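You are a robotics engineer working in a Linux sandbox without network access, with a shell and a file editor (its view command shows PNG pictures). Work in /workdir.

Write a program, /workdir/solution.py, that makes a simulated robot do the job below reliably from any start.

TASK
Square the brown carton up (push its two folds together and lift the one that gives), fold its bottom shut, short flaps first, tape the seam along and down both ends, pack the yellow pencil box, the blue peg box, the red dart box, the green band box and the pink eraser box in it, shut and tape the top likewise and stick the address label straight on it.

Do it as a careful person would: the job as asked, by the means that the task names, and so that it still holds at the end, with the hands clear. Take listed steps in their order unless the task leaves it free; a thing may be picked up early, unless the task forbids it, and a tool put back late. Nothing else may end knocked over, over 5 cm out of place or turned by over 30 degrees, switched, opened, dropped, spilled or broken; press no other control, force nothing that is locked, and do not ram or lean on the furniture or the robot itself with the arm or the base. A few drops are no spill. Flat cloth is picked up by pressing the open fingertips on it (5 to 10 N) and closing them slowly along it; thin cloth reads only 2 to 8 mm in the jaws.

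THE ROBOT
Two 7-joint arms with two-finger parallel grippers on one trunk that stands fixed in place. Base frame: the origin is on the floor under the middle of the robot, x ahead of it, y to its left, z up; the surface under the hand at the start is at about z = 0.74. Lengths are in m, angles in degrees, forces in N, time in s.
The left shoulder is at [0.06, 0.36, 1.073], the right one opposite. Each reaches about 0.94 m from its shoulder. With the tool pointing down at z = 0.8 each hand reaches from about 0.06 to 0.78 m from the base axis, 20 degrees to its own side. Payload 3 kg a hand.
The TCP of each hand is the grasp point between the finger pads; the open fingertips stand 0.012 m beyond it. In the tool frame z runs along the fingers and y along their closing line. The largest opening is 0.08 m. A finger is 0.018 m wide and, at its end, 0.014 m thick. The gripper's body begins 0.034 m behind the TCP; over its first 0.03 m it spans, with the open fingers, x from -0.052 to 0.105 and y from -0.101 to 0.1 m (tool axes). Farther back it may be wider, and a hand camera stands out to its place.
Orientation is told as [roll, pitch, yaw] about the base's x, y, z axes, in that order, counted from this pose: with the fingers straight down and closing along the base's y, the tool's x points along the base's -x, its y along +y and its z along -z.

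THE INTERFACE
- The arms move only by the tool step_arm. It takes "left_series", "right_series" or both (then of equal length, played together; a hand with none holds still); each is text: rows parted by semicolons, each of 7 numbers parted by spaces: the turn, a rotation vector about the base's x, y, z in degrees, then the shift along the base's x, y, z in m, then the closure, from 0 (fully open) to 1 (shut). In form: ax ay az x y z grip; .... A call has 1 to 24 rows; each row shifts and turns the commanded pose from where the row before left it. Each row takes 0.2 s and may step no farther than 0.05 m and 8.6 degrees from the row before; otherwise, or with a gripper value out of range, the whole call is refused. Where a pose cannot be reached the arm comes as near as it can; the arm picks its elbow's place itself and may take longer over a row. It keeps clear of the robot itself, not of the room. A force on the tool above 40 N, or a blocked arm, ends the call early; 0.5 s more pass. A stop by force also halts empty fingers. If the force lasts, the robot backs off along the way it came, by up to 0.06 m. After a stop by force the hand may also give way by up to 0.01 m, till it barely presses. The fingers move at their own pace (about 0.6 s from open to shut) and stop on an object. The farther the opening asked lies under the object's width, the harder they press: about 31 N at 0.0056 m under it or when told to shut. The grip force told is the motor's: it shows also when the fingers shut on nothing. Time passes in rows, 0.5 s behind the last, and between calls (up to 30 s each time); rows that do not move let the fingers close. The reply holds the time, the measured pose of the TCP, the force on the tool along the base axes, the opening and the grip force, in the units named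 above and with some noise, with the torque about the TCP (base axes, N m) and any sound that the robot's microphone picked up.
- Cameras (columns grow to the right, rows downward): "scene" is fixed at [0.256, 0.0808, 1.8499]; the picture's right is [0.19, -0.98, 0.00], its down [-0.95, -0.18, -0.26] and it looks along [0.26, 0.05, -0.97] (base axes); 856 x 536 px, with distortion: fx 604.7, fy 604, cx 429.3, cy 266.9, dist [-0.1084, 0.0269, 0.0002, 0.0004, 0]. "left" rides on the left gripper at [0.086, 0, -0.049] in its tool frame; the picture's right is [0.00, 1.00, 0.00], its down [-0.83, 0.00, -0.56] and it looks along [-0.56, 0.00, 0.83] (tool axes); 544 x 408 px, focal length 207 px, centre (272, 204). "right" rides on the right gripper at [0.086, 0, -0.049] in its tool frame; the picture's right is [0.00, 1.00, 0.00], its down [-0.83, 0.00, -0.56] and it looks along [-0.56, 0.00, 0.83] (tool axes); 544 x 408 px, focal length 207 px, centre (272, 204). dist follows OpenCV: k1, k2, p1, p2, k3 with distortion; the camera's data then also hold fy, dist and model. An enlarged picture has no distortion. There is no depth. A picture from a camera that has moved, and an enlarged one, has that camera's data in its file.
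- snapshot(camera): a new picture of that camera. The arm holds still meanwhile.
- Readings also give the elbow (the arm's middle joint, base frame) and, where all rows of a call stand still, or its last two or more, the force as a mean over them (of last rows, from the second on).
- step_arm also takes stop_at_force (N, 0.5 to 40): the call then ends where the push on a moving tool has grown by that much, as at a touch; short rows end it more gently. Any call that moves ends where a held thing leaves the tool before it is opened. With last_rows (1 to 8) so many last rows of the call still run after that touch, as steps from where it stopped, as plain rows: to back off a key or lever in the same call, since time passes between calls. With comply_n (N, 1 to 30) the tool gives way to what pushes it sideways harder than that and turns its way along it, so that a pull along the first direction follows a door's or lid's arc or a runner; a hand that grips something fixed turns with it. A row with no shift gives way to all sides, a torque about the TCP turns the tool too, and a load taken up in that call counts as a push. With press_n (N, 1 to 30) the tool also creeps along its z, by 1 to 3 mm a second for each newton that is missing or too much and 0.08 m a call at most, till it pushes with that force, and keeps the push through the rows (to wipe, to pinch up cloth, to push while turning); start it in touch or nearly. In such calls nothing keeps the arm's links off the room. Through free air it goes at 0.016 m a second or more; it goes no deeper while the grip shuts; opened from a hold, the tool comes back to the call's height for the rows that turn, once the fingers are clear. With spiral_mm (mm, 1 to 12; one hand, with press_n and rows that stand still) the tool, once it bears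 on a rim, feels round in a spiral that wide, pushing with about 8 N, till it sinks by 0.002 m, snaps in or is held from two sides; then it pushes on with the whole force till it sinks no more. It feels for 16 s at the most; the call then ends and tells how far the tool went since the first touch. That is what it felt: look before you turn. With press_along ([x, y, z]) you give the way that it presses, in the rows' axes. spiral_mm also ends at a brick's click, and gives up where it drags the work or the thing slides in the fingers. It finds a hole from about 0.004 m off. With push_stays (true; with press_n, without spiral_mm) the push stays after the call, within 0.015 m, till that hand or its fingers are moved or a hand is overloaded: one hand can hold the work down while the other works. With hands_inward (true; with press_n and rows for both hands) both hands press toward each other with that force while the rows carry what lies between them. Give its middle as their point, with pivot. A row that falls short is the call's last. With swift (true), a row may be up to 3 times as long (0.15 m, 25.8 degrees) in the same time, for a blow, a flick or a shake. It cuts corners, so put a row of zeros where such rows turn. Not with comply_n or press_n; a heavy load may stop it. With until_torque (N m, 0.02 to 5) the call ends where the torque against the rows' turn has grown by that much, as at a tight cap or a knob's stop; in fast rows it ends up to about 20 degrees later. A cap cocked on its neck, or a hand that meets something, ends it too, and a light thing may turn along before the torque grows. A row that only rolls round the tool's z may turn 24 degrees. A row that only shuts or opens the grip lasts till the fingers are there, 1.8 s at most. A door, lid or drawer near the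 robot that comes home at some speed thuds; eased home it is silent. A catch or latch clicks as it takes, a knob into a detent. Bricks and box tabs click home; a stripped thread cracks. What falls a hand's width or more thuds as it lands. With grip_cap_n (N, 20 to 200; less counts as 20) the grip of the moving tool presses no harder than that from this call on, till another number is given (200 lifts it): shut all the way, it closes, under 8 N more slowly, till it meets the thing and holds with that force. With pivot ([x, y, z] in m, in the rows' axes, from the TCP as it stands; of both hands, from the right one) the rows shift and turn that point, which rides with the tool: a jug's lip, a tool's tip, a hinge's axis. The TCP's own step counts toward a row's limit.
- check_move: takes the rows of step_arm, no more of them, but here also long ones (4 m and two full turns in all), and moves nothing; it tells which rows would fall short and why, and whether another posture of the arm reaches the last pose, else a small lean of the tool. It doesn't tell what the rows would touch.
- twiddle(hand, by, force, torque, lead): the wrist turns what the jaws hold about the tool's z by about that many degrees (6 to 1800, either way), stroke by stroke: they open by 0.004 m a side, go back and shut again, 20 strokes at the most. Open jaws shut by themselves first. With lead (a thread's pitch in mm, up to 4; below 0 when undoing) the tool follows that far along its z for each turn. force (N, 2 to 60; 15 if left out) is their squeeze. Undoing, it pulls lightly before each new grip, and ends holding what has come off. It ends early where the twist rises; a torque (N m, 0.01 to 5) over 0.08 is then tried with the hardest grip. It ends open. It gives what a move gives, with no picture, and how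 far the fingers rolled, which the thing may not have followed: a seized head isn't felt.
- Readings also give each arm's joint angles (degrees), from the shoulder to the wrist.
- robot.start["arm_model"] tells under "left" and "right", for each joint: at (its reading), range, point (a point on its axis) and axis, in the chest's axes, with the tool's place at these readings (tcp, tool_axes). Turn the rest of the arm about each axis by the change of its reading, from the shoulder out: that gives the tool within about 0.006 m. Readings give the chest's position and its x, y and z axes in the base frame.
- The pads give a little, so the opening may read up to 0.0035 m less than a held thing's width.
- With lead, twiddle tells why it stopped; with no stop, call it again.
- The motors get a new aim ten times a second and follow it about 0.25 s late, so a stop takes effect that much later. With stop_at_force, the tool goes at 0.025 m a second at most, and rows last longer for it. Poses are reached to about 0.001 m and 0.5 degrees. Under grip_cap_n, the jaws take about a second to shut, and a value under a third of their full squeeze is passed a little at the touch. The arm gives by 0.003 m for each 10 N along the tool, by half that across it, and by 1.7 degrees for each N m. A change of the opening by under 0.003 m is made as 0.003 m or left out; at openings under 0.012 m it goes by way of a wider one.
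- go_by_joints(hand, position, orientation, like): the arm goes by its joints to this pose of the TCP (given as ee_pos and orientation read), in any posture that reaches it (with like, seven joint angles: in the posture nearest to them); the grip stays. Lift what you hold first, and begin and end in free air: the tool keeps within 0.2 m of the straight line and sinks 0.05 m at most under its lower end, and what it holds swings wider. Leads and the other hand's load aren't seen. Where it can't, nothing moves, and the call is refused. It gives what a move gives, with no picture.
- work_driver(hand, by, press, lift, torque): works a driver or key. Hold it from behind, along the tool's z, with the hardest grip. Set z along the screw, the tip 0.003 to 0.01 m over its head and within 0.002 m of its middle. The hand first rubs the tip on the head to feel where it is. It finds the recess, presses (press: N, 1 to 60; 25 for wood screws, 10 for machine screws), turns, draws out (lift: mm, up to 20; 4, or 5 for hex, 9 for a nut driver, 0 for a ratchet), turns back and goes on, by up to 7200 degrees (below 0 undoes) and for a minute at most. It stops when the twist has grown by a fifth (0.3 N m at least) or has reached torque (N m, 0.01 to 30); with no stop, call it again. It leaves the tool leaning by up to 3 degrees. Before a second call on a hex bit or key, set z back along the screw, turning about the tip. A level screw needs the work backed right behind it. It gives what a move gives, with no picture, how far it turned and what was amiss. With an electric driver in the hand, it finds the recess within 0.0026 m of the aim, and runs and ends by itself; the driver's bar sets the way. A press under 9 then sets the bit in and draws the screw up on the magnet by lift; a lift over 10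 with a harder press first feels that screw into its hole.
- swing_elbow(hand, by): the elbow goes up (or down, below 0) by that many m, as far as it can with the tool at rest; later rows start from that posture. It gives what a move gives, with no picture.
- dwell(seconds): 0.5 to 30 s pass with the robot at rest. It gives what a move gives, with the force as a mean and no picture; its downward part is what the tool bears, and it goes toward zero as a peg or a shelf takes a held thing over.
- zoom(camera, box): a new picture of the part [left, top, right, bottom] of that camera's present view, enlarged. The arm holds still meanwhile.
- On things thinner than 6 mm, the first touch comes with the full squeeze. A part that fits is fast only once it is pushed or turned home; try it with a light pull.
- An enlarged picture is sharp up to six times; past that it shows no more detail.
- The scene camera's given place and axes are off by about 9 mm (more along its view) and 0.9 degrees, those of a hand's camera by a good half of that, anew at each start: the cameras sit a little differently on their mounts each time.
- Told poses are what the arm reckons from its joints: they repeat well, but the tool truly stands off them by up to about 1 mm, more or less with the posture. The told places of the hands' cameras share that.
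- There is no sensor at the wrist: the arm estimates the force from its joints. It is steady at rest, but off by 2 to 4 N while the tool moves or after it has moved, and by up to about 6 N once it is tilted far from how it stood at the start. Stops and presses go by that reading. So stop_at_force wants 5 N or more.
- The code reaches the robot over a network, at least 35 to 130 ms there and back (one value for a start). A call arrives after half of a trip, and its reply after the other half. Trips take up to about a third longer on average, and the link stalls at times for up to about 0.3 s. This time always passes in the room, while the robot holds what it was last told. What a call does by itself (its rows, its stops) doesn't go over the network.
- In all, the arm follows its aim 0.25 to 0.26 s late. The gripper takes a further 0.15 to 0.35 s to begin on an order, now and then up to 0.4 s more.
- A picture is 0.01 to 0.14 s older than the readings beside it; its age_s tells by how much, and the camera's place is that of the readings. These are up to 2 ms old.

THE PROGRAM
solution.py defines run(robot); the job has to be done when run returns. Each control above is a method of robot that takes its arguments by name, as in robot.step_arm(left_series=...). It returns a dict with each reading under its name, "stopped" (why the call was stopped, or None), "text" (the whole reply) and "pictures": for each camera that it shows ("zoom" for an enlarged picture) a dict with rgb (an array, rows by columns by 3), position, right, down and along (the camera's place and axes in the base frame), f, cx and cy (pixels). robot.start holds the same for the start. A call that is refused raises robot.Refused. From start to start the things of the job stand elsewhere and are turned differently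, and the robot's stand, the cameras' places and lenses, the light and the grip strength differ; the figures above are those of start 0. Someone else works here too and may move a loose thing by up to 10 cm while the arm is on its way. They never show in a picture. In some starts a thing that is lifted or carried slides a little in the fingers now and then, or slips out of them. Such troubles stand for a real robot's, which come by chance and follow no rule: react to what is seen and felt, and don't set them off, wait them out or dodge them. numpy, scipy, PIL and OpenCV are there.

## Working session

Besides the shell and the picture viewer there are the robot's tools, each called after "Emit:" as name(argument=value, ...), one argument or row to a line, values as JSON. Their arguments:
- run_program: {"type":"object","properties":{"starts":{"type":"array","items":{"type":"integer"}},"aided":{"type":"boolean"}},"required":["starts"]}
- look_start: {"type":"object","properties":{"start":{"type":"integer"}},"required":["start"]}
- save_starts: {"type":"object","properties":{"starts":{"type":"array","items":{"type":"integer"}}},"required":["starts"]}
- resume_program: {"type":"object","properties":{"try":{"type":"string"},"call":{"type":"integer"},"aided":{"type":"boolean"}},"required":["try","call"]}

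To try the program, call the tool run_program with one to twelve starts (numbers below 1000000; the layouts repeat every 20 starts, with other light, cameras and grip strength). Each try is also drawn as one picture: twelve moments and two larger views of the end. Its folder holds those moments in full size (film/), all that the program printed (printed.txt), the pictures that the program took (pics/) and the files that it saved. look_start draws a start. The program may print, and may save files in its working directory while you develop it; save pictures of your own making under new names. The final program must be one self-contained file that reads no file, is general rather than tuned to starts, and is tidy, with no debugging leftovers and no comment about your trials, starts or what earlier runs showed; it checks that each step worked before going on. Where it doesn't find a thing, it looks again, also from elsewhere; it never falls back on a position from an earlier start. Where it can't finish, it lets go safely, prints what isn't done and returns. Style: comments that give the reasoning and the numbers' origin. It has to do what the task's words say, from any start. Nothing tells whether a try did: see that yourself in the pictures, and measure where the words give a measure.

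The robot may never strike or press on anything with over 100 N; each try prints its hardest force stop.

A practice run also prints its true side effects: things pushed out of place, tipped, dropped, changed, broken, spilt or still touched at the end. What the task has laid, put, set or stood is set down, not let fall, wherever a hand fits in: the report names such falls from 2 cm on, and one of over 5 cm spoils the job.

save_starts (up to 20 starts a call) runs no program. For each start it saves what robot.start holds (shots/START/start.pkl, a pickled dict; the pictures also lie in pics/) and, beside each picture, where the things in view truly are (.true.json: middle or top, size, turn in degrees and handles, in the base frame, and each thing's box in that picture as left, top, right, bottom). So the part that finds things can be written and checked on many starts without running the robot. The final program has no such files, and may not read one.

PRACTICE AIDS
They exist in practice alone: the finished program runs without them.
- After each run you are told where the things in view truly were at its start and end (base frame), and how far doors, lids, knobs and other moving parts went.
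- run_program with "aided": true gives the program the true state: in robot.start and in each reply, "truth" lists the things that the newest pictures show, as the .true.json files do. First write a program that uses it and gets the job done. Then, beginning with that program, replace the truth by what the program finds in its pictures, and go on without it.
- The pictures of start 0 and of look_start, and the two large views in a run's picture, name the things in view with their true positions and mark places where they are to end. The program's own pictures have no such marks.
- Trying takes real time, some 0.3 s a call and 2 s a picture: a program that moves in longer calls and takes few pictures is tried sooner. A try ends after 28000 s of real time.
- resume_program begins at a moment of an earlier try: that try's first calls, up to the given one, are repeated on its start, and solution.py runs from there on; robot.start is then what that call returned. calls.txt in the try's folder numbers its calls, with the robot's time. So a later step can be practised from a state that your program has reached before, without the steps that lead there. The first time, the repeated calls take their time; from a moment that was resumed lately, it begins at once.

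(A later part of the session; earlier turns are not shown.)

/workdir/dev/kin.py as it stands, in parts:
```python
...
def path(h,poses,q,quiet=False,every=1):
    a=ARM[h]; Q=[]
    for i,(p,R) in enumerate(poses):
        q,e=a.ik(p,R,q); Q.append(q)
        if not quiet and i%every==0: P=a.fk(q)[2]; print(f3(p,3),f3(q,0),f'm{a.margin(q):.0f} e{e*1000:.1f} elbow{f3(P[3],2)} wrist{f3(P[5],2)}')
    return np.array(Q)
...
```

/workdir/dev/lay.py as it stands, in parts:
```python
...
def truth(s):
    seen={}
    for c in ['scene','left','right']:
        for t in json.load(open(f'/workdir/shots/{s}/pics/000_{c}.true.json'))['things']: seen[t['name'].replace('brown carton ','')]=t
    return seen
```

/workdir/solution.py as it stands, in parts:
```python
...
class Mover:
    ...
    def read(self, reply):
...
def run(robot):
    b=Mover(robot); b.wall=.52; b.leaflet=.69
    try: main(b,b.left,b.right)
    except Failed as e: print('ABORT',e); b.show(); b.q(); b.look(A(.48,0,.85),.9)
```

```bash
cd /workdir; cat dev/st1.py; echo ------; cat dev/st2.py; echo -----; cat dev/xlib.py; cat dev/lay.py
```

```text
T0=.74
def handR(side,n,tau,pitch=0):
    """side +1: hand on the +n side, leaning out by tau, camera inward; then pitched about n"""
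    t=np.radians(tau); z=-side*n*np.sin(t)-Z*np.cos(t)
    return rot(n,pitch)@frame(z,x=-side*n*np.cos(t)+Z*np.sin(t))
TIP=A(.009,0,.012)
def square(b,M,e,log=True):
    """M: front/right joint on the table, e: unit along the carton toward the left fold"""
    t=.0035; n=-e
    def st(th,ps,pre,tl=10,tr=0,dz=0):
        th,ps=np.radians([th,ps]); o=t*max(np.sin(ps),np.sin(th-ps))
        L=M+e*(.2*np.cos(ps)+o-pre)+Z*(.0041+.2*np.sin(ps)+dz); R=M-e*(.14*np.cos(th-ps)+o-pre)+Z*(-.0028+.14*np.sin(th-ps)+dz)
        Q=handR(-1,n,tl); P=handR(1,n,tr)
        return (L-Q@TIP,Q,.3),(R-P@TIP,P,.3)
    def to(*a,**k):
        l,r=st(*a,**k); b.move(left=l,right=r,step=.015)
    def dia(th,**k): return st(th,th/2,0,tl=max(10,th/2-15),tr=max(0,th/2-15),dz=.002,**k)
    l,r=st(2,0,-.005,dz=.08); b.move(left=l,right=r)
    to(2,0,-.005,dz=.012); to(2,0,-.005); to(2,0,.01); b.show('push'); to(10,8,.01); to(16,14,.002); to(24,16,.001,dz=.002); to(32,18,0,dz=.002); b.show(32)
    ls,rs=zip(*[dia(a) for a in np.linspace(32,143,26)[1:]]); b.move(left=list(ls),right=list(rs),step=.015); b.show(143)

def cframe(n,up):
    """carton frame: columns s (along the seam), n (across, to the right hand), up"""
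    n=unit(n); up=unit(up-n*(up@n)); return np.c_[np.cross(n,up),n,up]
def azn(a): a=np.radians(a); return A(-np.sin(a),-np.cos(a),0)
def tumble(b,c0,B0,c1,B1,g0,grip=A(0,0,0),tau=68,half=.0735,pre=.004,lift=.035,g=.35,strut=None):
    """c0,B0 / c1,B1: pose before/after (column 1 = press axis); grip: world offset of the grip point before"""
    w=Rot.from_matrix(B1@B0.T).as_rotvec(); n0=B0[:,1]; nh=unit(n0*A(1,1,0)); Rw=cframe(n0,Z)@cframe(nh,Z).T
    def st(f,pre,up=0):
        Q=Rot.from_rotvec(w*f).as_matrix(); c=c0+(c1-c0)*f+Z*(up+lift*abs(np.sin(np.pi*f))**.7); o=[]
        for side in(-1,1):
            R=Q@Rw@handR(side,nh,tau,g0); p=c+Q@(grip+side*(n0 if strut is None else strut)*(half-pre)); o.append((p-R@TIP,R,g))
        return o
    def to(*a,step=.015,**k):
        l,r=st(*a,**k); b.move(left=l,right=r,step=step)
    to(0,-.04,up=.03,step=.04); to(0,-.015); to(0,pre,step=.006); b.show('press')
    ls,rs=zip(*[st(f,pre,.006) for f in np.linspace(0,1,15)]); b.move(left=list(ls),right=list(rs),step=.015); b.show('turned')
    to(1,pre,.001,step=.003); b.show('down'); to(1,-.02,.001,step=.008); to(1,-.04,.05,step=.03)
def walls(b): print('   ',{k.replace('bottom','b').replace('top','t'):v['centre'] for k,v in b.truth.items() if 'wall' in k or k=='brown carton'})
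def joints(b): print('   q',b.last['left_joint angles'],b.last['right_joint angles'])
def stand(b,h,c0,B0,grip,c1,B1,eps=35,clear=.006,dry=False,cam=-1):
    """pinch a long flap (grip: world point) and turn the carton from c0,B0 to c1,B1"""
    s,n,up=B0.T; e=np.radians(eps); R=frame(-up*np.cos(e)+s*np.sin(e),x=cam*(s*np.cos(e)+up*np.sin(e)))
    w=Rot.from_matrix(B1@B0.T).as_rotvec(); P=[]
    corners=np.array(box_pts((-.1035,.1035),(-.07,.07),(-.1155,.1155)))@B0.T
    for f in np.linspace(0,1,16):
        Q=Rot.from_rotvec(w*f).as_matrix(); c=c0+(c1-c0)*f
        if 0<f<1: c[2]=T0-(corners@Q.T)[:,2].min()+clear
        P.append((c+Q@(grip-c0),Q@R))
    if dry: return P
    b.go(h,grip+up*.06+Z*.1,R,.55); b.go(h,grip+up*.04); b.go(h,grip,step=.015); b.show('at',[h]); b.go(h,g=1); b.wait(); b.show('pinch',[h])
    b.move(**{h:P[1:8]},step=.03); b.look(c0,.6); b.angles(); b.move(**{h:P[8:]},step=.03); b.show('stood',[h]); b.look(c1,.6); b.angles(); b.go(h,g=.6); b.wait(); b.by(h,Z*.06)
def transit(b,h,p,R,like=None,g=None,zs=1.12):
    if b.p[h][2]<zs-.01: b.go(h,A(*b.p[h][:2],zs),g=g,step=.05)
    q=A(p[0],p[1],max(zs,p[2]))
    if like is not None: b.joints(h,q,R,like)
    else: b.go(h,q,R,step=.05)
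    b.go(h,p,R,g,step=.05)
def foldpt(H,inn,phi,r,t=.0035,half=.014):
    """TCP of a closed vertical hand whose tip corner touches the flap's outer face at radius r"""
    a=np.radians(phi); p=H+r*(np.sin(a)*inn+np.cos(a)*Z)+t*(-np.cos(a)*inn+np.sin(a)*Z)
    return p+inn*half*np.clip((phi-90)/10,-1,1)+Z*.012
def cpose(b,z=None):
    """centre, seam dir s (toward robot), n (right), m (along the short walls, toward right)"""
    T=b.truth
    if 'brown carton' in T: b.front=T['brown carton']
    for k in('left wall','right wall','back wall'):
        if k in T: b.th=T[k]['now'] if k[0]!='b' else 180-T[k]['now']
    f=np.array(b.front['centre']); y=np.radians(b.front['yaw']); s=A(np.cos(y),np.sin(y),0)
    if s[0]>0: s=-s
    n=np.cross(Z,s); th=np.radians(getattr(b,'th',90)); m=n*np.sin(th)+s*np.cos(th); c=f+n*.00175+m*.07
    if z is not None: c[2]=z
    return c,s,n,m
def edgept(H,inn,be,dr=0.,r=.07,t=.0035):
    a=np.radians(be); return H+(r-dr)*(np.sin(a)*inn+np.cos(a)*Z)+t*(-np.cos(a)*inn+np.sin(a)*Z)
def outR(side,n,tau):
    """hand on the side*n side, leaning out by tau, camera outward"""
    t=np.radians(tau); return frame(-side*n*np.sin(t)-Z*np.cos(t),x=side*n)
def longP(H,inn,be,R,tau):
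    dr=min(.003,.0012/np.tan(np.radians(max(be,1)))) if be<90 else 0
    if be<=90-tau: return edgept(H,inn,be,dr)-R@A(0,0,.012),R
    return edgept(H,inn,be,dr,r=.07-.009)-R@A(.009,0,.012),R
def gunR(al,roller,s,ug=-.185,dw=-.002,pit=0):
    p,R=gunpose(al,roller,s,ug,dw); return p,R@rot(Y,pit)
def tapeinfo(b): print('    ',[(k,v) for k,v in b.truth.items() if 'tape' in k and 'gun' not in k or 'strip' in k], b.last['text'][-200:].split('\n')[-1] if 0 else '')
def tipc(R,w=0.,d=-Z):
    """offset from the TCP to the fingertip corner that lies farthest along d"""
    C=np.array(box_pts((-.009,.009),(-w/2-.014,w/2+.014),(.012,)))@R.T; return C[(C@d).argmax()]
------
def shortflaps(b,c,zh,first=True):
    h='left'
    for i,k in enumerate((-1,1)):
        b.look(c,.4); c,s,n,m=cpose(b,zh); inn=np.cross(m,Z)*-k; H=c+k*s*.1-m*.015; R=frame(-Z,x=-n)
        def P(be):
            dr=min(.002,.0012/np.tan(np.radians(max(be,1)))) if be<90 else 0
            if be<=90: return edgept(H,inn,be,dr)-inn*.004+Z*.012,R
            return edgept(H,inn,be,0,r=.07-.018)+inn*.014+Z*.012,R
        if i==0: transit(b,h,P(0)[0]+Z*.015,R,g=1,like=[40,10,0,120,0,60,-80])
        else: b.go(h,P(0)[0]+Z*.015,R)
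        b.move(left=[P(a) for a in(0,8,16,28,40,52,65,78,90,100,108,115)],step=.012); b.show('short',[h])
        b.move(left=[P(a) for a in(100,90,75,60,45)]+[(P(45)[0]+Z*.045,)],step=.02)
    b.look(c,.4); b.angles()
def longflaps(b,c,zh):
    c,s,n,m=cpose(b,zh); R=outR(-1,n,5); p=c-n*.033+Z*(.0035+.012)
    b.go('left',p+Z*.06,R,g=.12); b.go('left',p-Z*.002,step=.01); b.show('held',['left'])
    tau=38; R=outR(1,n,tau); H=c+m*.07+Z*.0035-s*.055; h='right'; P=lambda a:longP(H,-n,a,R,tau)
    transit(b,h,P(0)[0]+Z*.015,R,g=1,like=[16,-1,11,139,48,37,-101])
    b.move(right=[P(a) for a in(0,8,16,26,36)],step=.01); b.show(36); b.by('left',Z*.05); joints(b); b.by('left',Z*.05); joints(b); b.by('left',-n*.08+Z*.02); joints(b)
    b.move(right=[P(a) for a in(48,60,75,90)],step=.012); b.show(90,[h]); b.wait(2)
    b.move(right=[P(a) for a in(75,60,48,38)]+[(P(38)[0]+Z*.04+n*.02,)],step=.02); b.by(h,n*.15+Z*.08)
    b.look(c,.4); b.angles(); c,s,n,m=cpose(b,zh); h='left'
    t=np.radians(12); R=frame(-s*np.sin(t)-Z*np.cos(t),x=s); H=c-m*.07+Z*.0035+s*.08; tip=R@A(.009,0,.012)
    P=lambda a:(edgept(H,n,a,min(.002,.0012/np.tan(np.radians(max(a,1)))))-n*.004-tip,R)
    b.go(h,P(0)[0]+Z*.03,R,g=1); b.go(h,P(0)[0]+Z*.01); b.move(left=[P(a) for a in(0,8,16,28,40,52,65,78,90)],step=.012); b.show(90,[h]); b.wait(2)
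    b.move(left=[P(a) for a in(75,60,48,38)]+[(P(38)[0]+Z*.02,)],step=.02); b.look(c,.4); b.angles(); c,s,n,m=cpose(b,zh+.007)
    p=c+s*.08-tip; b.go(h,p+Z*.07,g=.58); b.go(h,p+Z*.045,step=.008)
    b.move(left=[(p+Z*z,R,g) for z,g in((.04,.7),(.035,.8),(.028,.9),(.02,1),(.01,1),(0,1),(-.005,1))],step=.004); b.show('shut',[h]); b.look(c,.4); b.angles()
PIT=8; UG=-.18; GQ=[0,36,26,100,95,64,57]
def takegun(b,G=A(.462,-.342,.768)):
    h='right'; R=R0@rot(Y,PIT)
    transit(b,h,G+Z*.08,R,g=.3,like=[10,0,0,140,0,45,10]); b.go(h,G,step=.02); b.go(h,g=1); b.wait(); b.show('grip',[h]); b.by(h,Z*.25)
def tape1(b,c,s,pw=.007):
    h='right'; n=np.cross(Z,s); G=lambda al,ds,dz:gunR(al,c+s*ds+Z*dz,s,UG-.003,-.001,PIT)
    b.joints(h,*G(105,-.135,.05),like=[-21,42,55,101,81,49,62]); joints(b)
    b.move(right=[G(105,-.135,-.05)]); b.move(right=[G(105,-.1155+pw,-.05)],step=.006); b.show('wall',[h]); print('    M',mom(b,h))
    b.move(right=[G(105,-.1155+pw,0),G(103,-.112+pw*.7,.007),G(100,-.1035,.009),G(92,-.07,.009),G(95,0,.009)],step=.01,turn=5); b.show('mid'); joints(b)
def tape2(b,c,s,pw=.007):
    h='right'; n=np.cross(Z,s); G=lambda al,ds,dz:gunR(al,c+s*ds+Z*dz,s,UG-.003,-.001,PIT)
    b.by('left',Z*.03+s*.02); b.by('left',-n*.17+Z*.03); R=outR(-1,n,45); p=c-n*.06-R@A(.009,0,.012)
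    b.go('left',p+Z*.05-n*.08,R,g=0); b.go('left',p+Z*.015); b.go('left',p-Z*.006,step=.007); b.show('hold'); joints(b)
    b.move(right=[G(72,.05,.008),G(54,.08,.007),G(38,.1035,.006)],step=.01,turn=4); b.show('edge'); joints(b)
    b.move(right=[G(37,.112-pw*.7,.004),G(37,.1155-pw,-.003),G(37,.1155-pw,-.05)],step=.008); b.show('leg'); print('    M',mom(b,h)); joints(b)
def flipW(c,s,c1,tau=70,g0=30,grip=(.05,.022),pre=.004,N=13):
    n=np.cross(Z,s); o={}
    def st(f,pre,up=0,side=1):
        Q=rot(n,-90*f); a=np.radians(90*f); cc=c+(c1-c)*f; cc[2]=T0+.116*np.cos(a)+.1035*np.sin(a)+up
        R=Q@handR(side,n,tau,g0); return cc+Q@(s*grip[0]+Z*grip[1]+side*n*(.0735-pre))-R@TIP,R,.75
    return st
-----
import numpy as np, cv2, json, math
from scipy.spatial.transform import Rotation as Rot
np.set_printoptions(precision=4, suppress=True, linewidth=200)
A=lambda *a: np.array(a,float)
R0=np.diag([-1.,1.,-1.])
X,Y,Z=np.eye(3)
def unit(v): v=np.asarray(v,float); return v/np.linalg.norm(v)
def rot(axis,deg): return Rot.from_rotvec(unit(axis)*np.radians(deg)).as_matrix()
def rpy(r,p,y): return Rot.from_euler('xyz',[r,p,y],degrees=True).as_matrix()@R0
def to_rpy(R): return Rot.from_matrix(R@R0.T).as_euler('xyz',degrees=True)
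def frame(z,x=None,y=None):
    z=unit(z)
    if x is not None:
        x=unit(x-z*np.dot(x,z)); y=np.cross(z,x)
    else:
        y=unit(y-z*np.dot(y,z)); x=np.cross(y,z)
    return np.c_[x,y,z]
def f3(v,n=1): return '('+','.join(f'{x:.{n}f}' for x in v)+')'
def box_pts(x,y,z): return [(a,b,c) for a in x for b in y for c in z]
HAND=np.array(box_pts((-.022,.022),(-.102,.102),(-.034,-.1))+box_pts((-.054,-.03),(-.02,.02),(-.045,-.082))+box_pts((.073,.11),(-.02,.02),(-.05,-.083))+[(.046*np.cos(a),.046*np.sin(a),z) for a in np.arange(8)*np.pi/4 for z in(-.11,-.16)]+[(.06*np.cos(a),.06*np.sin(a),-.25) for a in np.arange(8)*np.pi/4])
def low(p,R): q=p+HAND@R.T; return q[q[:,2].argmin()]
class Stop(Exception): pass
class Bot:
    def __init__(s,robot):
        s.r=robot; s.last=None; s.p={}; s.R={}; s.g={}; s.n=0
        st=robot.start
        if 'left_ee_pos' not in st: st=robot.dwell(seconds=0.5)
        s.take(st); s.sync('left'); s.sync('right')
        for h in('left','right'): s.g[h]=1.0 if st[h+'_gripper_force']>5 else float(np.clip(1-st[h+'_width']/0.08,0,1))
    def take(s,r):
        if 'left_ee_pos' in r: s.last=r
        for l in r.get('text','').split('\n'):
            if 'heard' in l.lower(): print('   ~',l)
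        return r
    def pos(s,h): return np.array(s.last[h+'_ee_pos'])
    def ori(s,h): return rpy(*s.last[h+'_orientation'])
    def F(s,h): return np.array(s.last.get(h+'_mean force',s.last[h+'_ft_force']))
    def sync(s,h): s.p[h]=s.pos(h); s.R[h]=s.ori(h)
    def show(s,tag='',hs=('left','right')):
        L=s.last
        t=f"[{tag}]"
        for h in hs: t+=f" |{h[0].upper()} {f3(s.pos(h)*1000,0)} e{f3((s.pos(h)-s.p[h])*1000)} F{f3(s.F(h))} w{L[h+'_width']*1000:.0f}"
        snd=[]
        print(t, ('STOP:'+str(L['stopped'])[:90]) if L['stopped'] else '', *snd)
    def joints(s,h,p,R,like=None):
        kw={} if like is None else {'like':[float(v) for v in like]}
        r=s.take(s.r.go_by_joints(hand=h,position=[float(v) for v in p],orientation=[float(v) for v in to_rpy(R)],**kw))
        s.sync(h); return r
    def move(s,left=None,right=None,step=0.04,turn=8.0,**kw):
        """left/right: list of (p,R,g) waypoints (None keeps); equal length when both"""
        ways={h:w for h,w in(('left',left),('right',right)) if w is not None}
        ways={h:([w] if isinstance(w,tuple) else w) for h,w in ways.items()}
        n=max(len(w) for w in ways.values())
        cur={h:(s.p[h],s.R[h],s.g[h]) for h in ways}; rows={h:[] for h in ways}
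        for i in range(n):
            tg={}
            for h,w in ways.items():
                q=list(w[min(i,len(w)-1)])+[None]*2
                tg[h]=tuple(cur[h][k] if q[k] is None else (np.asarray(q[k],float) if k<2 else q[k]) for k in range(3))
            m=1
            for h in ways:
                w=Rot.from_matrix(tg[h][1]@cur[h][1].T).as_rotvec(degrees=True)
                m=max(m,math.ceil(np.linalg.norm(tg[h][0]-cur[h][0])/step-1e-6),math.ceil(np.linalg.norm(w)/turn-1e-6))
            for h in ways:
                w=Rot.from_matrix(tg[h][1]@cur[h][1].T).as_rotvec(degrees=True)
                for k in range(1,m+1):
                    rows[h].append((cur[h][0]+(tg[h][0]-cur[h][0])*k/m,Rot.from_rotvec(w*k/m,degrees=True).as_matrix()@cur[h][1],tg[h][2]))
                cur[h]=tg[h]
        N=len(next(iter(rows.values())))
        for h in rows:
            q=min((low(p,R) for p,R,g in rows[h]),key=lambda q:q[2])
            if q[2]<.765: print('  LOW',h,f3(q,3))
        for a in range(0,N,24):
            args={}
            for h in ways:
                p,R=s.p[h],s.R[h]; t=[]
                for q,Q,g in rows[h][a:a+24]:
                    w=Rot.from_matrix(Q@R.T).as_rotvec(degrees=True)
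                    t.append(' '.join(f'{v:.4f}' for v in w)+' '+' '.join(f'{v:.6f}' for v in q-p)+f' {g:.4f}'); p,R=q,Q
                args[h+'_series']='; '.join(t); s.p[h],s.R[h],s.g[h]=p,R,g
            r=s.take(s.r.step_arm(**args,**kw))
            if r['stopped'] or kw.get('press_n') or kw.get('comply_n'):
                for h in ways: s.sync(h)
            if r['stopped']:
                for h in('left','right'): s.sync(h)
                if not kw.get('stop_at_force'): s.show('stop'); raise SystemExit if 0 else Stop()
                break
        return r
    def go(s,h,p=None,R=None,g=None,**kw): return s.move(**{h:(p,R,g)},**kw)
    def by(s,h,d,**kw): return s.go(h,s.p[h]+np.asarray(d,float),**kw)
    def wait(s,t=0.5): return s.take(s.r.dwell(seconds=t))
    def snap(s,c='scene'):
        r=s.r.snapshot(camera=c); s.truth={t['name'].replace('brown carton ',''):t for t in r.get('truth',[])}; return r['pictures'][c]
    def look(s,p,w=0.5,c='scene'):
        """zoom on a world point, w metres wide"""
        if c=='scene':
            if not hasattr(s,'cam'):
                s.cam=s.r.start.get('pictures',{}).get('scene') or s.snap()
            k=s.cam
        else:
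            R=s.ori(c); k=dict(position=s.pos(c)+R@A(.086,0,-.049),right=R@Y,down=R@A(-.827,0,-.562),along=R@A(-.562,0,.827),f=206.9,cx=272,cy=204)
        d=np.asarray(p)-k['position']; z=d@k['along']; u=k['cx']+k['f']*(d@k['right'])/z; v=k['cy']+k['f']*(d@k['down'])/z; a=k['f']*w/2/z
        W,H=(856,536) if c=='scene' else (544,408); b=a*H/W
        u=min(max(u,a),W-a); v=min(max(v,b),H-b)
        r=s.r.zoom(camera=c,box=[int(max(0,u-a)),int(max(0,v-b)),int(min(W,u+a)),int(min(H,v+b))])
        s.truth={t['name'].replace('brown carton ',''):t for t in r.get('truth',[])}
        return r['pictures']['zoom']
    def angles(s):
        T=s.truth
        print('   ',{k.replace(' flap','').replace('bottom','b').replace('top','t'):v['now'] for k,v in T.items() if 'now' in v and(abs(v['now'])>2.5 and k not in('back wall','right wall'))}, {k:T['brown carton'][k] for k in('centre','yaw','tilt')} if 'brown carton' in T else '')
CAM_P=A(.086,0,-.049); CAM_R=np.c_[Y,A(-.8268,0,-.5625),A(-.5625,0,.8268)]
def cam_pose(eye,target,down):
    """tool pose that puts the hand camera at eye, looking at target, picture-down along down"""
    Rc=frame(np.asarray(target,float)-eye,y=np.asarray(down,float)); R=Rc@CAM_R.T
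    return np.asarray(eye)-R@CAM_P,R
def gunpose(al,roller,s=-X,ug=-.195,dw=0.):
    u=-(s*np.cos(np.radians(al))+Z*np.sin(np.radians(al))); w=np.cross(Z,s); v=np.cross(w,u)
    return np.asarray(roller)+ug*u+.034*v+dw*w,frame(-w,x=-u)
def mom(b,h): return f3(b.last[h+'_moment'],2)
import json,numpy as np
def truth(s):
    seen={}
    for c in ['scene','left','right']:
        for t in json.load(open(f'/workdir/shots/{s}/pics/000_{c}.true.json'))['things']: seen[t['name'].replace('brown carton ','')]=t
    return seen
```

```bash
cd /workdir; python3 - <<'E'
import sys; sys.path.insert(0,'dev')
from lay import truth
T=truth(8)
for k,v in T.items(): print(k,{a:b for a,b in v.items() if a not in('name','box')})
print()
for i in range(20):
    T=truth(i)
    g=lambda k:(T[k].get('centre') or T[k].get('top'),T[k].get('yaw')) if k in T else None
    print(i,[ (k[:6],g(k)) for k in T if any(w in k for w in('brown','gun','tray','label','leaflet','tub'))])
E
cat dev/mont.py; ls runs | tail -3; ls runs/062*
```

```text
brown carton {'centre': [0.478, 0.02, 0.742], 'size': [0.2, 0.091, 0.004], 'yaw': -90.0, 'tilt': 0, 'foot_top_z': [0.74, 0.743]}
yellow pencil box {'centre': [0.41, 0.441, 0.754], 'size': [0.094, 0.046, 0.02], 'yaw': 4.0, 'tilt': 0, 'foot_top_z': [0.744, 0.764]}
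inside {'top': [0.438, 0.02, 0.813], 'size': [0.188, 0.128], 'yaw': -90.0}
blue peg box {'centre': [0.413, 0.356, 0.76], 'size': [0.08, 0.044, 0.032], 'yaw': 4.0, 'tilt': 0, 'foot_top_z': [0.744, 0.776]}
red dart box {'centre': [0.422, 0.272, 0.755], 'size': [0.09, 0.034, 0.022], 'yaw': 4.0, 'tilt': 0, 'foot_top_z': [0.744, 0.766]}
green band box {'centre': [0.521, 0.415, 0.761], 'size': [0.054, 0.046, 0.034], 'yaw': 4.0, 'tilt': 0, 'foot_top_z': [0.744, 0.778]}
pink eraser box {'centre': [0.528, 0.315, 0.757], 'size': [0.05, 0.04, 0.026], 'yaw': 4.0, 'tilt': 0, 'foot_top_z': [0.744, 0.77]}
address label {'centre': [0.522, -0.485, 0.815], 'size': [0.076, 0.114, 0.0], 'yaw': -90.0, 'tilt': 0, 'foot_top_z': [0.814, 0.816]}
back top flap {'centre': [0.559, -0.12, 0.751], 'handles': [[0.587, -0.12, 0.751]], 'moves': 'turns', 'axis': [0.0, 1.0, 0.0], 'pivot': [0.524, -0.12, 0.751], 'now': 0.0, 'shut_open': [90.0, 0.0]}
front top flap {'centre': [0.559, 0.02, 0.742], 'handles': [[0.587, 0.02, 0.742]], 'moves': 'turns', 'axis': [0.0, -1.0, 0.0], 'pivot': [0.524, 0.02, 0.742], 'now': 0.0, 'shut_open': [90.0, 0.0]}
left top flap {'centre': [0.555, 0.05, 0.748], 'handles': [[0.583, 0.05, 0.748]], 'moves': 'turns', 'axis': [0.0, 1.0, -0.03], 'pivot': [0.52, 0.05, 0.748], 'now': 0.0, 'shut_open': [90.0, 0.0]}
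back wall {'centre': [0.478, -0.12, 0.751], 'moves': 'turns', 'axis': [-1.0, 0.0, 0.0], 'pivot': [0.478, -0.22, 0.749], 'now': 178.0, 'shut_open': [90.0, 0.0]}
left wall {'centre': [0.478, 0.05, 0.748], 'moves': 'turns', 'axis': [-1.0, 0.0, 0.0], 'pivot': [0.478, -0.02, 0.749], 'now': 2.0, 'shut_open': [90.0, 0.0]}
carton leaflet {'centre': [0.788, -0.055, 0.873], 'size': [0.42, 0.193, 0.265], 'yaw': -90.0, 'tilt': 0, 'foot_top_z': [0.74, 1.005]}
back bottom flap {'centre': [0.397, -0.12, 0.751], 'handles': [[0.369, -0.152, 0.751]], 'moves': 'turns', 'axis': [0.0, -1.0, 0.0], 'pivot': [0.432, -0.12, 0.751], 'now': 0.0, 'shut_open': [90.0, 0.0]}
front bottom flap {'centre': [0.397, 0.02, 0.742], 'handles': [[0.369, 0.052, 0.742]], 'moves': 'turns', 'axis': [0.0, 1.0, 0.0], 'pivot': [0.432, 0.02, 0.742], 'now': 0.0, 'shut_open': [90.0, 0.0]}

0 [('brown ', ([0.496, 0.184, 0.742], -113.0)), ('addres', ([0.494, -0.353, 0.815], -66.0)), ('grey s', ([0.501, 0.495, 0.746], 28.0))]
1 [('brown ', ([0.462, 0.053, 0.742], -68.0)), ('addres', ([0.473, -0.536, 0.815], -75.0)), ('grey s', ([0.588, 0.38, 0.746], 99.0))]
2 [('brown ', ([0.567, 0.186, 0.742], -102.0)), ('addres', ([0.625, -0.361, 0.815], -89.0)), ('red ta', ([0.589, -0.155, 0.769], 2.0)), ('grey s', ([0.729, 0.471, 0.746], -101.0))]
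3 [('brown ', ([0.436, 0.139, 0.742], -99.0)), ('addres', ([0.478, -0.43, 0.815], -89.0)), ('grey s', ([0.563, 0.43, 0.746], -175.0))]
4 [('brown ', ([0.434, 0.097, 0.742], -90.0)), ('addres', ([0.487, -0.437, 0.815], -61.0)), ('carton', ([0.81, 0.031, 0.873], -83.0))]
5 [('brown ', ([0.428, 0.02, 0.742], -90.0)), ('addres', ([0.472, -0.485, 0.815], -90.0))]
6 [('brown ', ([0.529, -0.012, 0.742], -63.0)), ('addres', ([0.553, -0.514, 0.815], -75.0)), ('grey s', ([0.603, 0.35, 0.746], -2.0)), ('red ta', ([0.558, -0.328, 0.769], 8.0))]
7 [('brown ', ([0.45, 0.091, 0.742], -80.0)), ('addres', ([0.543, -0.426, 0.815], -89.0)), ('carton', ([0.808, 0.023, 0.873], -90.0)), ('grey s', ([0.559, 0.416, 0.746], 102.0))]
8 [('brown ', ([0.478, 0.02, 0.742], -90.0)), ('addres', ([0.522, -0.485, 0.815], -90.0)), ('carton', ([0.788, -0.055, 0.873], -90.0))]
9 [('brown ', ([0.457, 0.045, 0.742], -64.0)), ('addres', ([0.535, -0.512, 0.815], -82.0)), ('grey s', ([0.486, 0.352, 0.746], -157.0))]
10 [('brown ', ([0.442, 0.122, 0.742], -98.0)), ('addres', ([0.403, -0.458, 0.815], -105.0)), ('carton', ([0.728, -0.013, 0.873], -88.0)), ('grey s', ([0.562, 0.387, 0.746], 178.0))]
11 [('brown ', ([0.445, 0.065, 0.742], -50.0)), ('addres', ([0.484, -0.485, 0.815], -77.0)), ('red ta', ([0.493, -0.31, 0.769], -1.0)), ('carton', ([0.831, 0.004, 0.873], -90.0)), ('grey s', ([0.552, 0.327, 0.746], -102.0))]
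12 [('brown ', ([0.521, 0.04, 0.742], -64.0)), ('addres', ([0.492, -0.468, 0.815], -101.0)), ('grey s', ([0.556, 0.351, 0.746], 135.0))]
13 [('brown ', ([0.528, 0.043, 0.742], -107.0)), ('addres', ([0.537, -0.5, 0.815], -92.0)), ('grey s', ([0.56, 0.372, 0.746], -155.0)), ('red ta', ([0.564, -0.296, 0.769], -8.0))]
14 [('brown ', ([0.559, 0.035, 0.742], -107.0)), ('addres', ([0.528, -0.517, 0.815], -97.0)), ('grey s', ([0.546, 0.334, 0.746], 51.0))]
15 [('brown ', ([0.46, 0.11, 0.742], -77.0)), ('addres', ([0.496, -0.434, 0.815], -89.0)), ('carton', ([0.874, 0.053, 0.873], -89.0)), ('grey s', ([0.574, 0.406, 0.746], 25.0)), ('red ta', ([0.516, -0.241, 0.769], -3.0))]
16 [('brown ', ([0.546, 0.042, 0.742], -77.0)), ('addres', ([0.576, -0.446, 0.815], -87.0)), ('grey s', ([0.615, 0.343, 0.746], -9.0))]
17 [('addres', ([0.474, -0.514, 0.815], -93.0)), ('grey s', ([0.482, 0.347, 0.746], -26.0)), ('red ta', ([0.445, -0.305, 0.769], -9.0)), ('carton', ([0.827, 0.001, 0.873], -105.0))]
18 [('brown ', ([0.463, -0.007, 0.742], -121.0)), ('addres', ([0.469, -0.471, 0.815], -83.0)), ('grey s', ([0.401, 0.325, 0.746], 8.0)), ('carton', ([0.79, 0.03, 0.873], -89.0)), ('red ta', ([0.469, -0.3, 0.769], -1.0))]
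19 [('brown ', ([0.536, 0.148, 0.742], -73.0)), ('addres', ([0.613, -0.372, 0.815], -88.0)), ('carton', ([0.867, -0.045, 0.873], -93.0))]
import sys,glob,os
from PIL import Image,ImageDraw
# usage: mont.py run(or 'last') cols width [indices or pattern]
run=sys.argv[1]
if run=='last': run=sorted(glob.glob('/workdir/runs/*'),key=os.path.getmtime)[-1]
elif not os.path.isdir(run): run=glob.glob(f'/workdir/runs/{run}*')[0]
cols=int(sys.argv[2]); W=int(sys.argv[3])
fs=[f for f in sorted(glob.glob(run+'/pics/*.png')) if not os.path.basename(f).startswith('000')]
sel=sys.argv[4:]
if sel:
    if sel[0]=='film': fs=sorted(glob.glob(run+'/film/*.png'))
    elif ':' in sel[0]:
        a,b=sel[0].split(':'); fs=fs[int(a) if a else None:int(b) if b else None]
    elif sel[0].isdigit(): fs=[f for f in fs if int(os.path.basename(f).split('_')[0]) in map(int,sel)]
    else: fs=[f for f in fs if sel[0] in f]
ims=[Image.open(f).convert('RGB') for f in fs]
H=max(int(i.size[1]*W/i.size[0]) for i in ims)
rows=(len(ims)+cols-1)//cols
M=Image.new('RGB',(cols*W,rows*H))
for k,(f,i) in enumerate(zip(fs,ims)):
    i=i.resize((W,int(i.size[1]*W/i.size[0])),Image.LANCZOS); ImageDraw.Draw(i).text((3,3),os.path.basename(f)[:-4],fill=(255,255,0),stroke_width=1,stroke_fill=(0,0,0))
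    M.paste(i,(k%cols*W,k//cols*H))
M.save('/workdir/pics/m.png'); print(run,len(ims),M.size)
060_start8
061_start8
062_start8
calls.txt
film
film.png
pics
printed.txt
solution.py
```

View /workdir/start0/pics/000_scene.png

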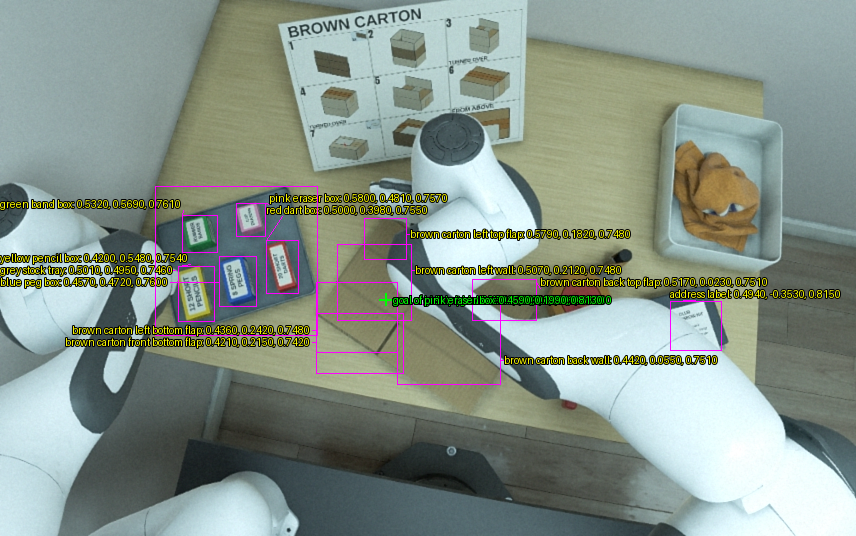

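```bash
cd /workdir; for r in 018 035 038 041 043 047; do echo "=== $r"; python3 - <<E
import re
s=open('runs/${r}_start8/solution.py').read()
i=s.rfind('def main') if 'def main' in s else s.rfind('def run')
print(s[i:][:2600])
E
done
```

```text
=== 018
def run(robot):
    b=Bot(robot); C=A(.478,-.06,.86)
    square(b,A(.478,-.08,T0),Y); b.look(C,.6); b.angles()
    for i in range(3):
        b.by('right',A(0,-.025,0),step=.005); b.show('off'); b.look(C,.6); b.angles()
    b.by('left',A(0,.05,0),step=.01); b.look(C,.6); b.angles(); print({k:v['centre'] for k,v in b.truth.items() if 'wall' in k},b.last['left_joint angles'],b.last['right_joint angles'])

=== 035
def main(b):
    n0=rot(X,-14)@-Y; B0=cframe(n0,-X); h='left'; c0=A(.478,-.1035,.84)
    b.move(left=(A(.45,.15,1.1),None,.55),right=(A(.45,-.3,1.1),None,.55)); b.go('right',A(.4,-.42,1.1))
    grip=c0+A(-.107,-.072,0)-B0[:,0]*.045; c=A(.48,.06,T0+.1155)
    P=stand(b,h,c0,B0,grip,c,cframe(azn(3),Z),dry=True); R=P[0][1]
    transit(b,h,grip-R[:,2]*.06,R,like=[30,30,40,124,-105,60,-27]); b.look(c0,.5); b.angles()
    b.go(h,grip,step=.015); b.go(h,g=1); b.wait(); b.show("pinch",[h])
    b.move(**{h:P[1:]},step=.03); b.show('stood',[h]); b.go(h,g=.6); b.wait(); b.by(h,-b.R[h][:,2]*.06); joints(b)
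    b.look(c,.5); b.angles()
    shortflaps(b,c,.8975); longflaps(b,c,.8975); c,s,n,m=cpose(b,.9045); print(c,s)
    takegun(b); tape1(b,c,s); tape2(b,c,s); b.snap()
def run(robot):
    b=Bot(robot)
    try: main(b)
    except Stop: b.look(A(.48,0,.85),.7); print('ABORT')

=== 038
def main(b):
    c=A(.48,.06,T0+.1155); b.look(c,.5); b.angles()
    longflaps(b,c,.8975); c,s,n,m=cpose(b,.9045); print(c,s)
    takegun(b); tape1(b,c,s); tape2(b,c,s); b.snap()
def run(robot):
    b=Bot(robot)
    try: main(b)
    except Stop: b.look(A(.48,0,.85),.7); print('ABORT')

=== 041
def main(b):
    c=A(.4664,.0706,.9045); s=unit(A(-.9962,.0872,0)); h='right'; n=np.cross(Z,s)
    G=lambda al,ds,dz:gunR(al,c+s*ds+Z*dz,s,UG,-.001,PIT)
    def to(*a,**k):
        b.move(right=[G(*a)],step=k.get('step',.008),turn=5); b.show(a,[h]); print('      M',mom(b,h))
    b.look(c,.5); b.angles(); joints(b); b.by(h,Z*.1)
    p,R=G(120,-.135,.1); b.joints(h,p+n*.1,R,like=[-21,42,55,101,81,49,62]); joints(b); b.look(c,.5); b.angles()
    to(120,-.135,.1,step=.04); to(120,-.135,-.05,step=.03); joints(b)
    for ds in(-.119,-.115,-.112,-.109): to(120,ds,-.05)
    for dz in(-.03,-.01): to(120,-.109,dz)
    b.look(c-s*.1,.3); b.angles()
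    to(112,-.109,.007); to(100,-.1035,.013); to(92,-.07,.013); to(90,-.035,.013); to(90,0,.013); joints(b)
    b.look(c-s*.05,.35); b.angles()
def run(robot):
    b=Bot(robot)
    try: main(b)
    except Stop: b.look(A(.48,0,.85),.7); print('ABORT')

=== 043
def main(b):
    c=A(.4664,.0706,.9045); s=unit(A(-.9962,.0872,0)); h='right'; n=np.cross(Z,s)
    G=lambda al,ds,dz:gunR(al,c+s*ds+Z*dz,s,UG,-.001,PIT)
    b.p[h],b.R[h]=G(55,.06,.012)
    def to(*a,**k):
        b.move(right=[G(*a)],step=k.get('step',.008),turn=k.get('turn',5)); b.show(a); print('      M',mom(b,h))
    R=rot(n,-20)@rot(s,-25)@rot(Z,-135)@frame(-Z,x=s)
    if R[:,2]@n<0: R=rot(n,-20)@rot(s,25)@rot(Z,-135)@frame(-Z,x=s)
    print(R[:,2]); p=c-s*.07-n*.025-tipc(R)
    b.go('left',p-n*.15+Z*.06,R); joints(b); b.go('left',p+Z*.03); b.go('left',p-Z*.005,step=.01); b.show('hold'); joints(b); b.snap('left')
    to(44,.085,.012); to(37,.1035,.011); joints(b); to(35,.111,.007); to(35,.113,-.003); to(35,.113,-.025); to(35,.113,-.05); joints(b); b.snap('left'); b.look(c+s*.1,.3); b.angles()
    for a in(42,48,54,60): to(a,.113,-.05,turn=3)
    b.look(c+s*.1,.3); b.angles()
def run(robot):
    b=Bot(robot)
    try: main(b)
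    except Stop: b.look(A(.48,0,.85),.7); print('ABORT')

=== 047
def main(b):
    c=A(.4664,.0706,.9045); s=unit(A(-.9962,.0872,0)); h='right'; n=np.cross(Z,s)
    G=lambda al,ds,dz:gunR(al,c+s*ds+Z*dz,s,UG,-.001,PIT)
    b.p[h],b.R[h]=G(55,.06,.012)
    def to(*a,**k):
        b.move(right=[G(*a)],step=k.get('step',.008),turn=k.get('turn',5)); b.show(a); print('      M',mom(b,h))
    to(40,.08,.012); to(25,.1,.013); joints(b); to(22,.111,.01); to(22,.115,.003); to(22,.115,-.006); to(22,.112,-.015)
    for z in(-.03,-.045,-.06,-.07): to(22,.112,z)
    joints(b)
    for a in(30,36,42,46,50): to(a,.113,-.07,turn=3)
    to(50,.14,-.07); b.by("left",Z*.04); b.by("left",Z*.02-n*.12); to(60,.14,.05,step=.03); to(90,.05,.1,step=.03,turn=8); b.by(h,n*.15)
    b.look(c+s*.08,.3); b.angles()
    b.go('left',c-n*.15+Z*.1,frame(-Z,x=-n))
    b.go('left',*cam_pose(c+s*.22+Z*.1-n*.05,c+s*.1-Z*.03,Z)); joints(b); b.look(c+s*.1-Z*.03,.3,'left')
def run(robot):
    b=Bot(robot)
    try: main(b)
    except Stop: b.look(A(.48,0,.85),.7); print('ABORT')
```

```bash
cd /workdir; for r in 050 057 058 060 062; do echo "=== $r"; python3 - <<E
s=open('runs/${r}_start8/solution.py').read()
i=s.rfind('def main'); j=s.rfind('def run(robot)')
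print(s[i:j][:3000])
E
done; grep -c . runs/057_start8/calls.txt; tail -3 runs/057_start8/calls.txt | cut -c1-200
```

```text
=== 050
def main(b,L,Rr):
    G=A(.462,-.342,.768); R=DOWN@rot(Y,8); c=A(.468,.069,.856); s=heading(176)
    b.blocks['carton']=(c-A(.11,.08,.2),c+A(.11,.08,.05))
    Q=rot(Y,-8); Rr.load=np.array([[*(Q@A(-u-.18,v-.034,0)),r] for u,v,r in[(0,0,.03),(-.04,.02,.03),(-.104,.059,.058),(-.23,.034,.02),(-.275,.034,.02)]])
    b.shift(L,Z*.05); b.reach(L,(A(.42,.3,1.05),tool_axes(-Z,Y))); b.q()
    b.reach(Rr,[(G+Z*.15,R),(G,R)]); b.q(); b.line(Rr,(G+Z*.02,R)); b.line(Rr,(G-Z*.01,R),stop_at_force=6,step=.01); b.show('down',Rr); b.jaws(Rr,.056); Rr.load=Rr.load[:0]; b.shift(Rr,Z*.15)
    st=flipW(c,s,A(.52,.05,0))
    def to(*a,step=.015): b.rows({L:st(*a,side=-1),Rr:st(*a,side=1)},step=step)
    F=np.linspace(0,1,13)
    for arm in b.arms: b.reach(arm,[st(0,-.04,.1,arm.sign)]+[st(f,0,0,arm.sign) for f in F[::3]]+[st(1,-.05,.1,arm.sign)])
    b.q(); del b.blocks['carton']
    to(0,-.02,0,step=.03); to(0,.005,0,step=.005); b.show('press')
    b.rows({a:[st(f,.005,.008,a.sign) for f in F[:7]] for a in b.arms},step=.02); b.show('half'); b.look(c,.6)
    b.rows({a:[st(f,.005,.008,a.sign) for f in F[7:]] for a in b.arms},step=.02); b.show('turned'); b.q()
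    to(1,.005,.001,step=.003); b.show('down'); to(1,-.02,.001,step=.008); to(1,-.05,.1,step=.03); b.look(c,.6); b.q()

=== 057
def main(b,L,Rr):
    c=A(.468,.069,.856); s=heading(176); s1=heading(180); c1=A(.52,.04,.8435)
    quarter(b,c,s,c1,s1); b.reach(Rr,(A(.42,-.3,1.05),DOWN)); b.look(c1,.6)
    n=np.cross(Z,s1)
    standup(b,c1,np.c_[Z,-n,s1]@np.diag([1,-1,1]),A(.48,.05,0),np.c_[-s1,n,Z],(-.049,.1155)); b.look(c1,.6); b.q()

=== 058
def main(b,L,Rr):
    c=A(.479,.051,.7875); s=heading(180); n=np.cross(Z,s)
    b.blocks['carton']=(c-A(.11,.08,.2),c+A(.11,.08,.12))
    p=A(.422,.272,.766); R=tool_axes(-Z,heading(184))
    b.jaws(L,.06); b.reach(L,[(p+Z*.2,R),(p,R),(p+Z*.2,R),(c+Z*.1,R)]); b.q(); del b.blocks['carton']
    b.line(L,(p,R)); b.jaws(L,0); b.show('got',L); R=tool_axes(-Z,s)
    b.line(L,[(p+Z*.2,R),(c+Z*.18+n*.03,R),(c+Z*.088+n*.03,R)]); b.look(c,.4); b.jaws(L,.05); b.show('dropped',L); b.shift(L,Z*.1); b.look(c,.4)
    print([(k,v['centre']) for k,v in b.truth.items() if 'box' in k])
    # outward range of the left long flap: edge press
    b.jaws(L,0); H=c-n*.07+Z*.047
    def P(a): return H+.07*(-n*sin(a)+Z*cos(a))-Z*min(.003,.0012/np.tan(np.radians(max(a,1))))+Z*.012+n*.004,R
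    b.line(L,(P(0)[0]+Z*.02,R))
    for a in(0,10,20,35,50,70,90):
        b.line(L,P(a),step=.01); b.show(a,L); b.look(c,.4)
    b.line(L,[P(70),P(50),P(35)],step=.02); b.shift(L,Z*.1); b.look(c,.4)

=== 060
def main(b,L,Rr):
    b.look(A(.74,-.14,.80),.22)
    p=A(.465,-.485,.815); a=X; c=A(.468,.069,.9045); s=heading(176); n=np.cross(Z,s)
    b.blocks['carton']=(c-A(.11,.08,.2),c+A(.11,.08,0))
    def H(a,t,k): return tool_axes(a*cos(t)-Z*sin(t),k*np.cross(Z,a))
    g=p+a*.004+Z*.002
    best=max((1,-1),key=lambda k:b.choose(Rr,[(g-a*.04+Z*.05,H(a,38,k)),(g,H(a,38,k)),(g+Z*.15,H(a,38,k))])[1].max(initial=-9)); k=best; R=H(a,38,k); print(k)
    b.jaws(Rr,.03); b.reach(Rr,[(g-a*.04+Z*.05,R),(g,R),(g+Z*.15,R)]); b.q()
    b.line(Rr,[(g-R@Z*.03,R),(g,R)],step=.015); b.show('at',Rr); b.look(p,.2,'right'); b.jaws(Rr,0); b.show('pinch',Rr); b.look(p,.2,'right')
    for d in(.02,.05,.09,.14):
        b.line(Rr,(g+Z*d+a*d*.2,R),step=.01); b.show(d,Rr); b.look(p+a*.05+Z*d,.25,'right'); print(b.truth.get('address label'))
    b.look(p,.4)

=== 062
def main(b,L,Rr):
    c=A(.468,.069,.9045); s=heading(176); n=np.cross(Z,s); a=-s
    b.blocks['carton']=(c-A(.11,.08,.2),c+A(.11,.08,0))
    def H(a,t,k): return tool_axes(a*cos(t)-Z*sin(t),k*np.cross(Z,a))
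    R=H(a,38,1); F=c+a*.057+n*.02
    def P(e,r=.098): return F-a*r*cos(e)+Z*r*sin(e)-R@Z*.012,R
    way=[P(e) for e in(50,42,34,26,18,12,8.5)]
    b.reach(Rr,[(way[0][0]+Z*.05,R)]+way); b.q()
    def rep(t): b.show(t); b.look(c+Z*.02,.25,'right'); t=b.truth.get('address label'); print('     ',t and [t[k] for k in('centre','yaw','tilt','foot_top_z')])
    b.line(Rr,way,step=.012); rep(8)
    Q=tool_axes(-Z*cos(15)+s*sin(15),a-n); W=lambda ds,dz:(c+n*.02+s*ds+Z*(dz+.004)-Q@A(0,0,.012),Q,1)
    b.reach(L,[W(-.042,.06),W(-.042,0)]); b.q(); b.line(L,W(-.042,.01)); b.line(L,W(-.042,-.003),step=.005); rep('pinned')
    b.line(Rr,(Rr.pose[0]+Z*.005,R,.85)); b.wait(); rep('open')
    for i in range(3): b.shift(Rr,s*.008,step=.003); rep('back')
    b.shift(Rr,s*.03+Z*.03+n*.05); rep('up'); b.shift(Rr,n*.1+Z*.05)
    b.line(L,W(.06,-.003),step=.008); b.show('wiped',L); b.line(L,W(.06,.08)); b.look(c,.25,'left'); print(b.truth.get('address label')); b.look(c,.3)

172
170 247.2 s dwell
171 248.1 s step_arm
172 248.2 s zoom
```

```bash
cd /workdir; ls runs/062_start8/pics | head -8; cat runs/062_start8/pics/$(ls runs/062_start8/pics | grep json | sed -n 3p) | head -c 900; echo; python3 - <<'E'
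import pickle,numpy as np
for i in range(20):
    s=pickle.load(open(f'shots/{i}/start.pkl','rb'))
    print(i,np.round(s['left_ee_pos'],2),np.round(s['left_orientation']),np.round(s['right_ee_pos'],2),np.round(s['right_orientation']),np.round(s['chest position'],3),round(s['pictures']['left']['f'],1),round(s['pictures']['right']['f'],1), s['pictures']['left']['rgb'].shape)
print({k:(v if k!='rgb' else 0) for k,v in s['pictures']['left'].items()})
E
python3 - <<'E'
from PIL import Image
M=Image.new('RGB',(4*428,5*268))
for i in range(20): M.paste(Image.open(f'/workdir/shots/{i}/pics/000_scene.png').resize((428,268)),(i%4*428,i//4*268))
M.save('/workdir/pics/m.png')
E
```

```text
210_zoom.json
210_zoom.png
216_zoom.json
216_zoom.png
220_zoom.json
220_zoom.png
223_zoom.json
223_zoom.png
{"position": [0.3853, 0.1412, 0.9568], "right": [0.6171, -0.0445, 0.7856], "down": [-0.4982, -0.7948, 0.3464], "along": [0.609, -0.6053, -0.5127], "f": 241.5, "cx": 226.5, "cy": 195.2, "age_s": 0.031}
0 [0.38 0.55 1.01] [-0.  0.  0.] [0.56 0.11 0.98] [-0.  0.  0.] [-0.    -0.     1.073] 206.9 206.9 (408, 544, 3)
1 [0.54 0.39 1.05] [0. 0. 0.] [ 0.41 -0.06  1.05] [0. 0. 0.] [0.    0.    1.073] 206.9 206.9 (408, 544, 3)
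2 [0.43 0.52 1.02] [0. 0. 0.] [0.41 0.04 1.06] [0. 0. 0.] [-0.     0.     1.073] 206.9 206.9 (408, 544, 3)
3 [0.41 0.48 1.04] [0. 0. 0.] [0.41 0.05 1.07] [0. 0. 0.] [-0.    -0.     1.073] 206.9 206.9 (408, 544, 3)
4 [0.4  0.48 1.06] [ 0.  0. -0.] [0.56 0.03 1.01] [0. 0. 0.] [ 0.    -0.     1.073] 206.9 206.9 (408, 544, 3)
5 [0.48 0.36 1.06] [0. 0. 0.] [ 0.48 -0.06  1.02] [0. 0. 0.] [-0.    -0.     1.073] 206.9 206.9 (408, 544, 3)
6 [0.52 0.38 1.03] [0. 0. 0.] [ 0.5  -0.14  1.06] [0. 0. 0.] [-0.    -0.     1.073] 206.9 206.9 (408, 544, 3)
7 [0.47 0.49 1.01] [0. 0. 0.] [0.62 0.02 1.01] [0. 0. 0.] [-0.     0.     1.073] 206.9 206.9 (408, 544, 3)
8 [0.49 0.36 1.08] [0. 0. 0.] [ 0.56 -0.04  0.99] [0. 0. 0.] [0.    0.    1.073] 206.9 206.9 (408, 544, 3)
9 [0.45 0.37 0.99] [0. 0. 0.] [ 0.48 -0.08  1.05] [0. 0. 0.] [-0.     0.     1.073] 206.9 206.9 (408, 544, 3)
10 [0.48 0.4  1.08] [0. 0. 0.] [ 0.62 -0.01  1.04] [0. 0. 0.] [-0.    -0.     1.073] 206.9 206.9 (408, 544, 3)
11 [0.5  0.4  1.08] [0. 0. 0.] [ 0.56 -0.1   1.01] [0. 0. 0.] [ 0.    -0.     1.073] 206.9 206.9 (408, 544, 3)
12 [0.4  0.34 0.99] [0. 0. 0.] [ 0.41 -0.05  1.05] [0. 0. 0.] [-0.    -0.     1.073] 206.9 206.9 (408, 544, 3)
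13 [0.43 0.32 0.98] [0. 0. 0.] [ 0.55 -0.12  1.06] [0. 0. 0.] [-0.     0.     1.073] 206.9 206.9 (408, 544, 3)
14 [0.45 0.31 1.06] [0. 0. 0.] [ 0.41 -0.04  1.08] [0. 0. 0.] [ 0.    -0.     1.073] 206.9 206.9 (408, 544, 3)
15 [0.44 0.41 1.06] [ 0. -0.  0.] [ 0.65 -0.03  1.02] [0. 0. 0.] [-0.    -0.     1.073] 206.9 206.9 (408, 544, 3)
16 [0.53 0.45 1.01] [-0.  0.  0.] [ 0.48 -0.06  1.03] [0. 0. 0.] [-0.     0.     1.073] 206.9 206.9 (408, 544, 3)
17 [0.54 0.44 0.98] [0. 0. 0.] [ 0.58 -0.13  1.08] [-0.  0.  0.] [0.    0.    1.073] 206.9 206.9 (408, 544, 3)
18 [0.52 0.35 1.  ] [0. 0. 0.] [ 0.66 -0.11  1.06] [0. 0. 0.] [-0.     0.     1.073] 206.9 206.9 (408, 544, 3)
19 [0.51 0.46 1.  ] [0. 0. 0.] [0.63 0.01 0.99] [0. 0. 0.] [-0.    -0.     1.073] 206.9 206.9 (408, 544, 3)
{'position': array([0.4212, 0.4595, 1.0493]), 'right': array([3.e-04, 1.e+00, 2.e-04]), 'down': array([ 8.275e-01, -3.000e-04,  5.616e-01]), 'along': array([ 0.5616, -0.    , -0.8275]), 'f': 206.9, 'cx': 272.0, 'cy': 204.0, 'age_s': 0.048, 'rgb': 0}
```

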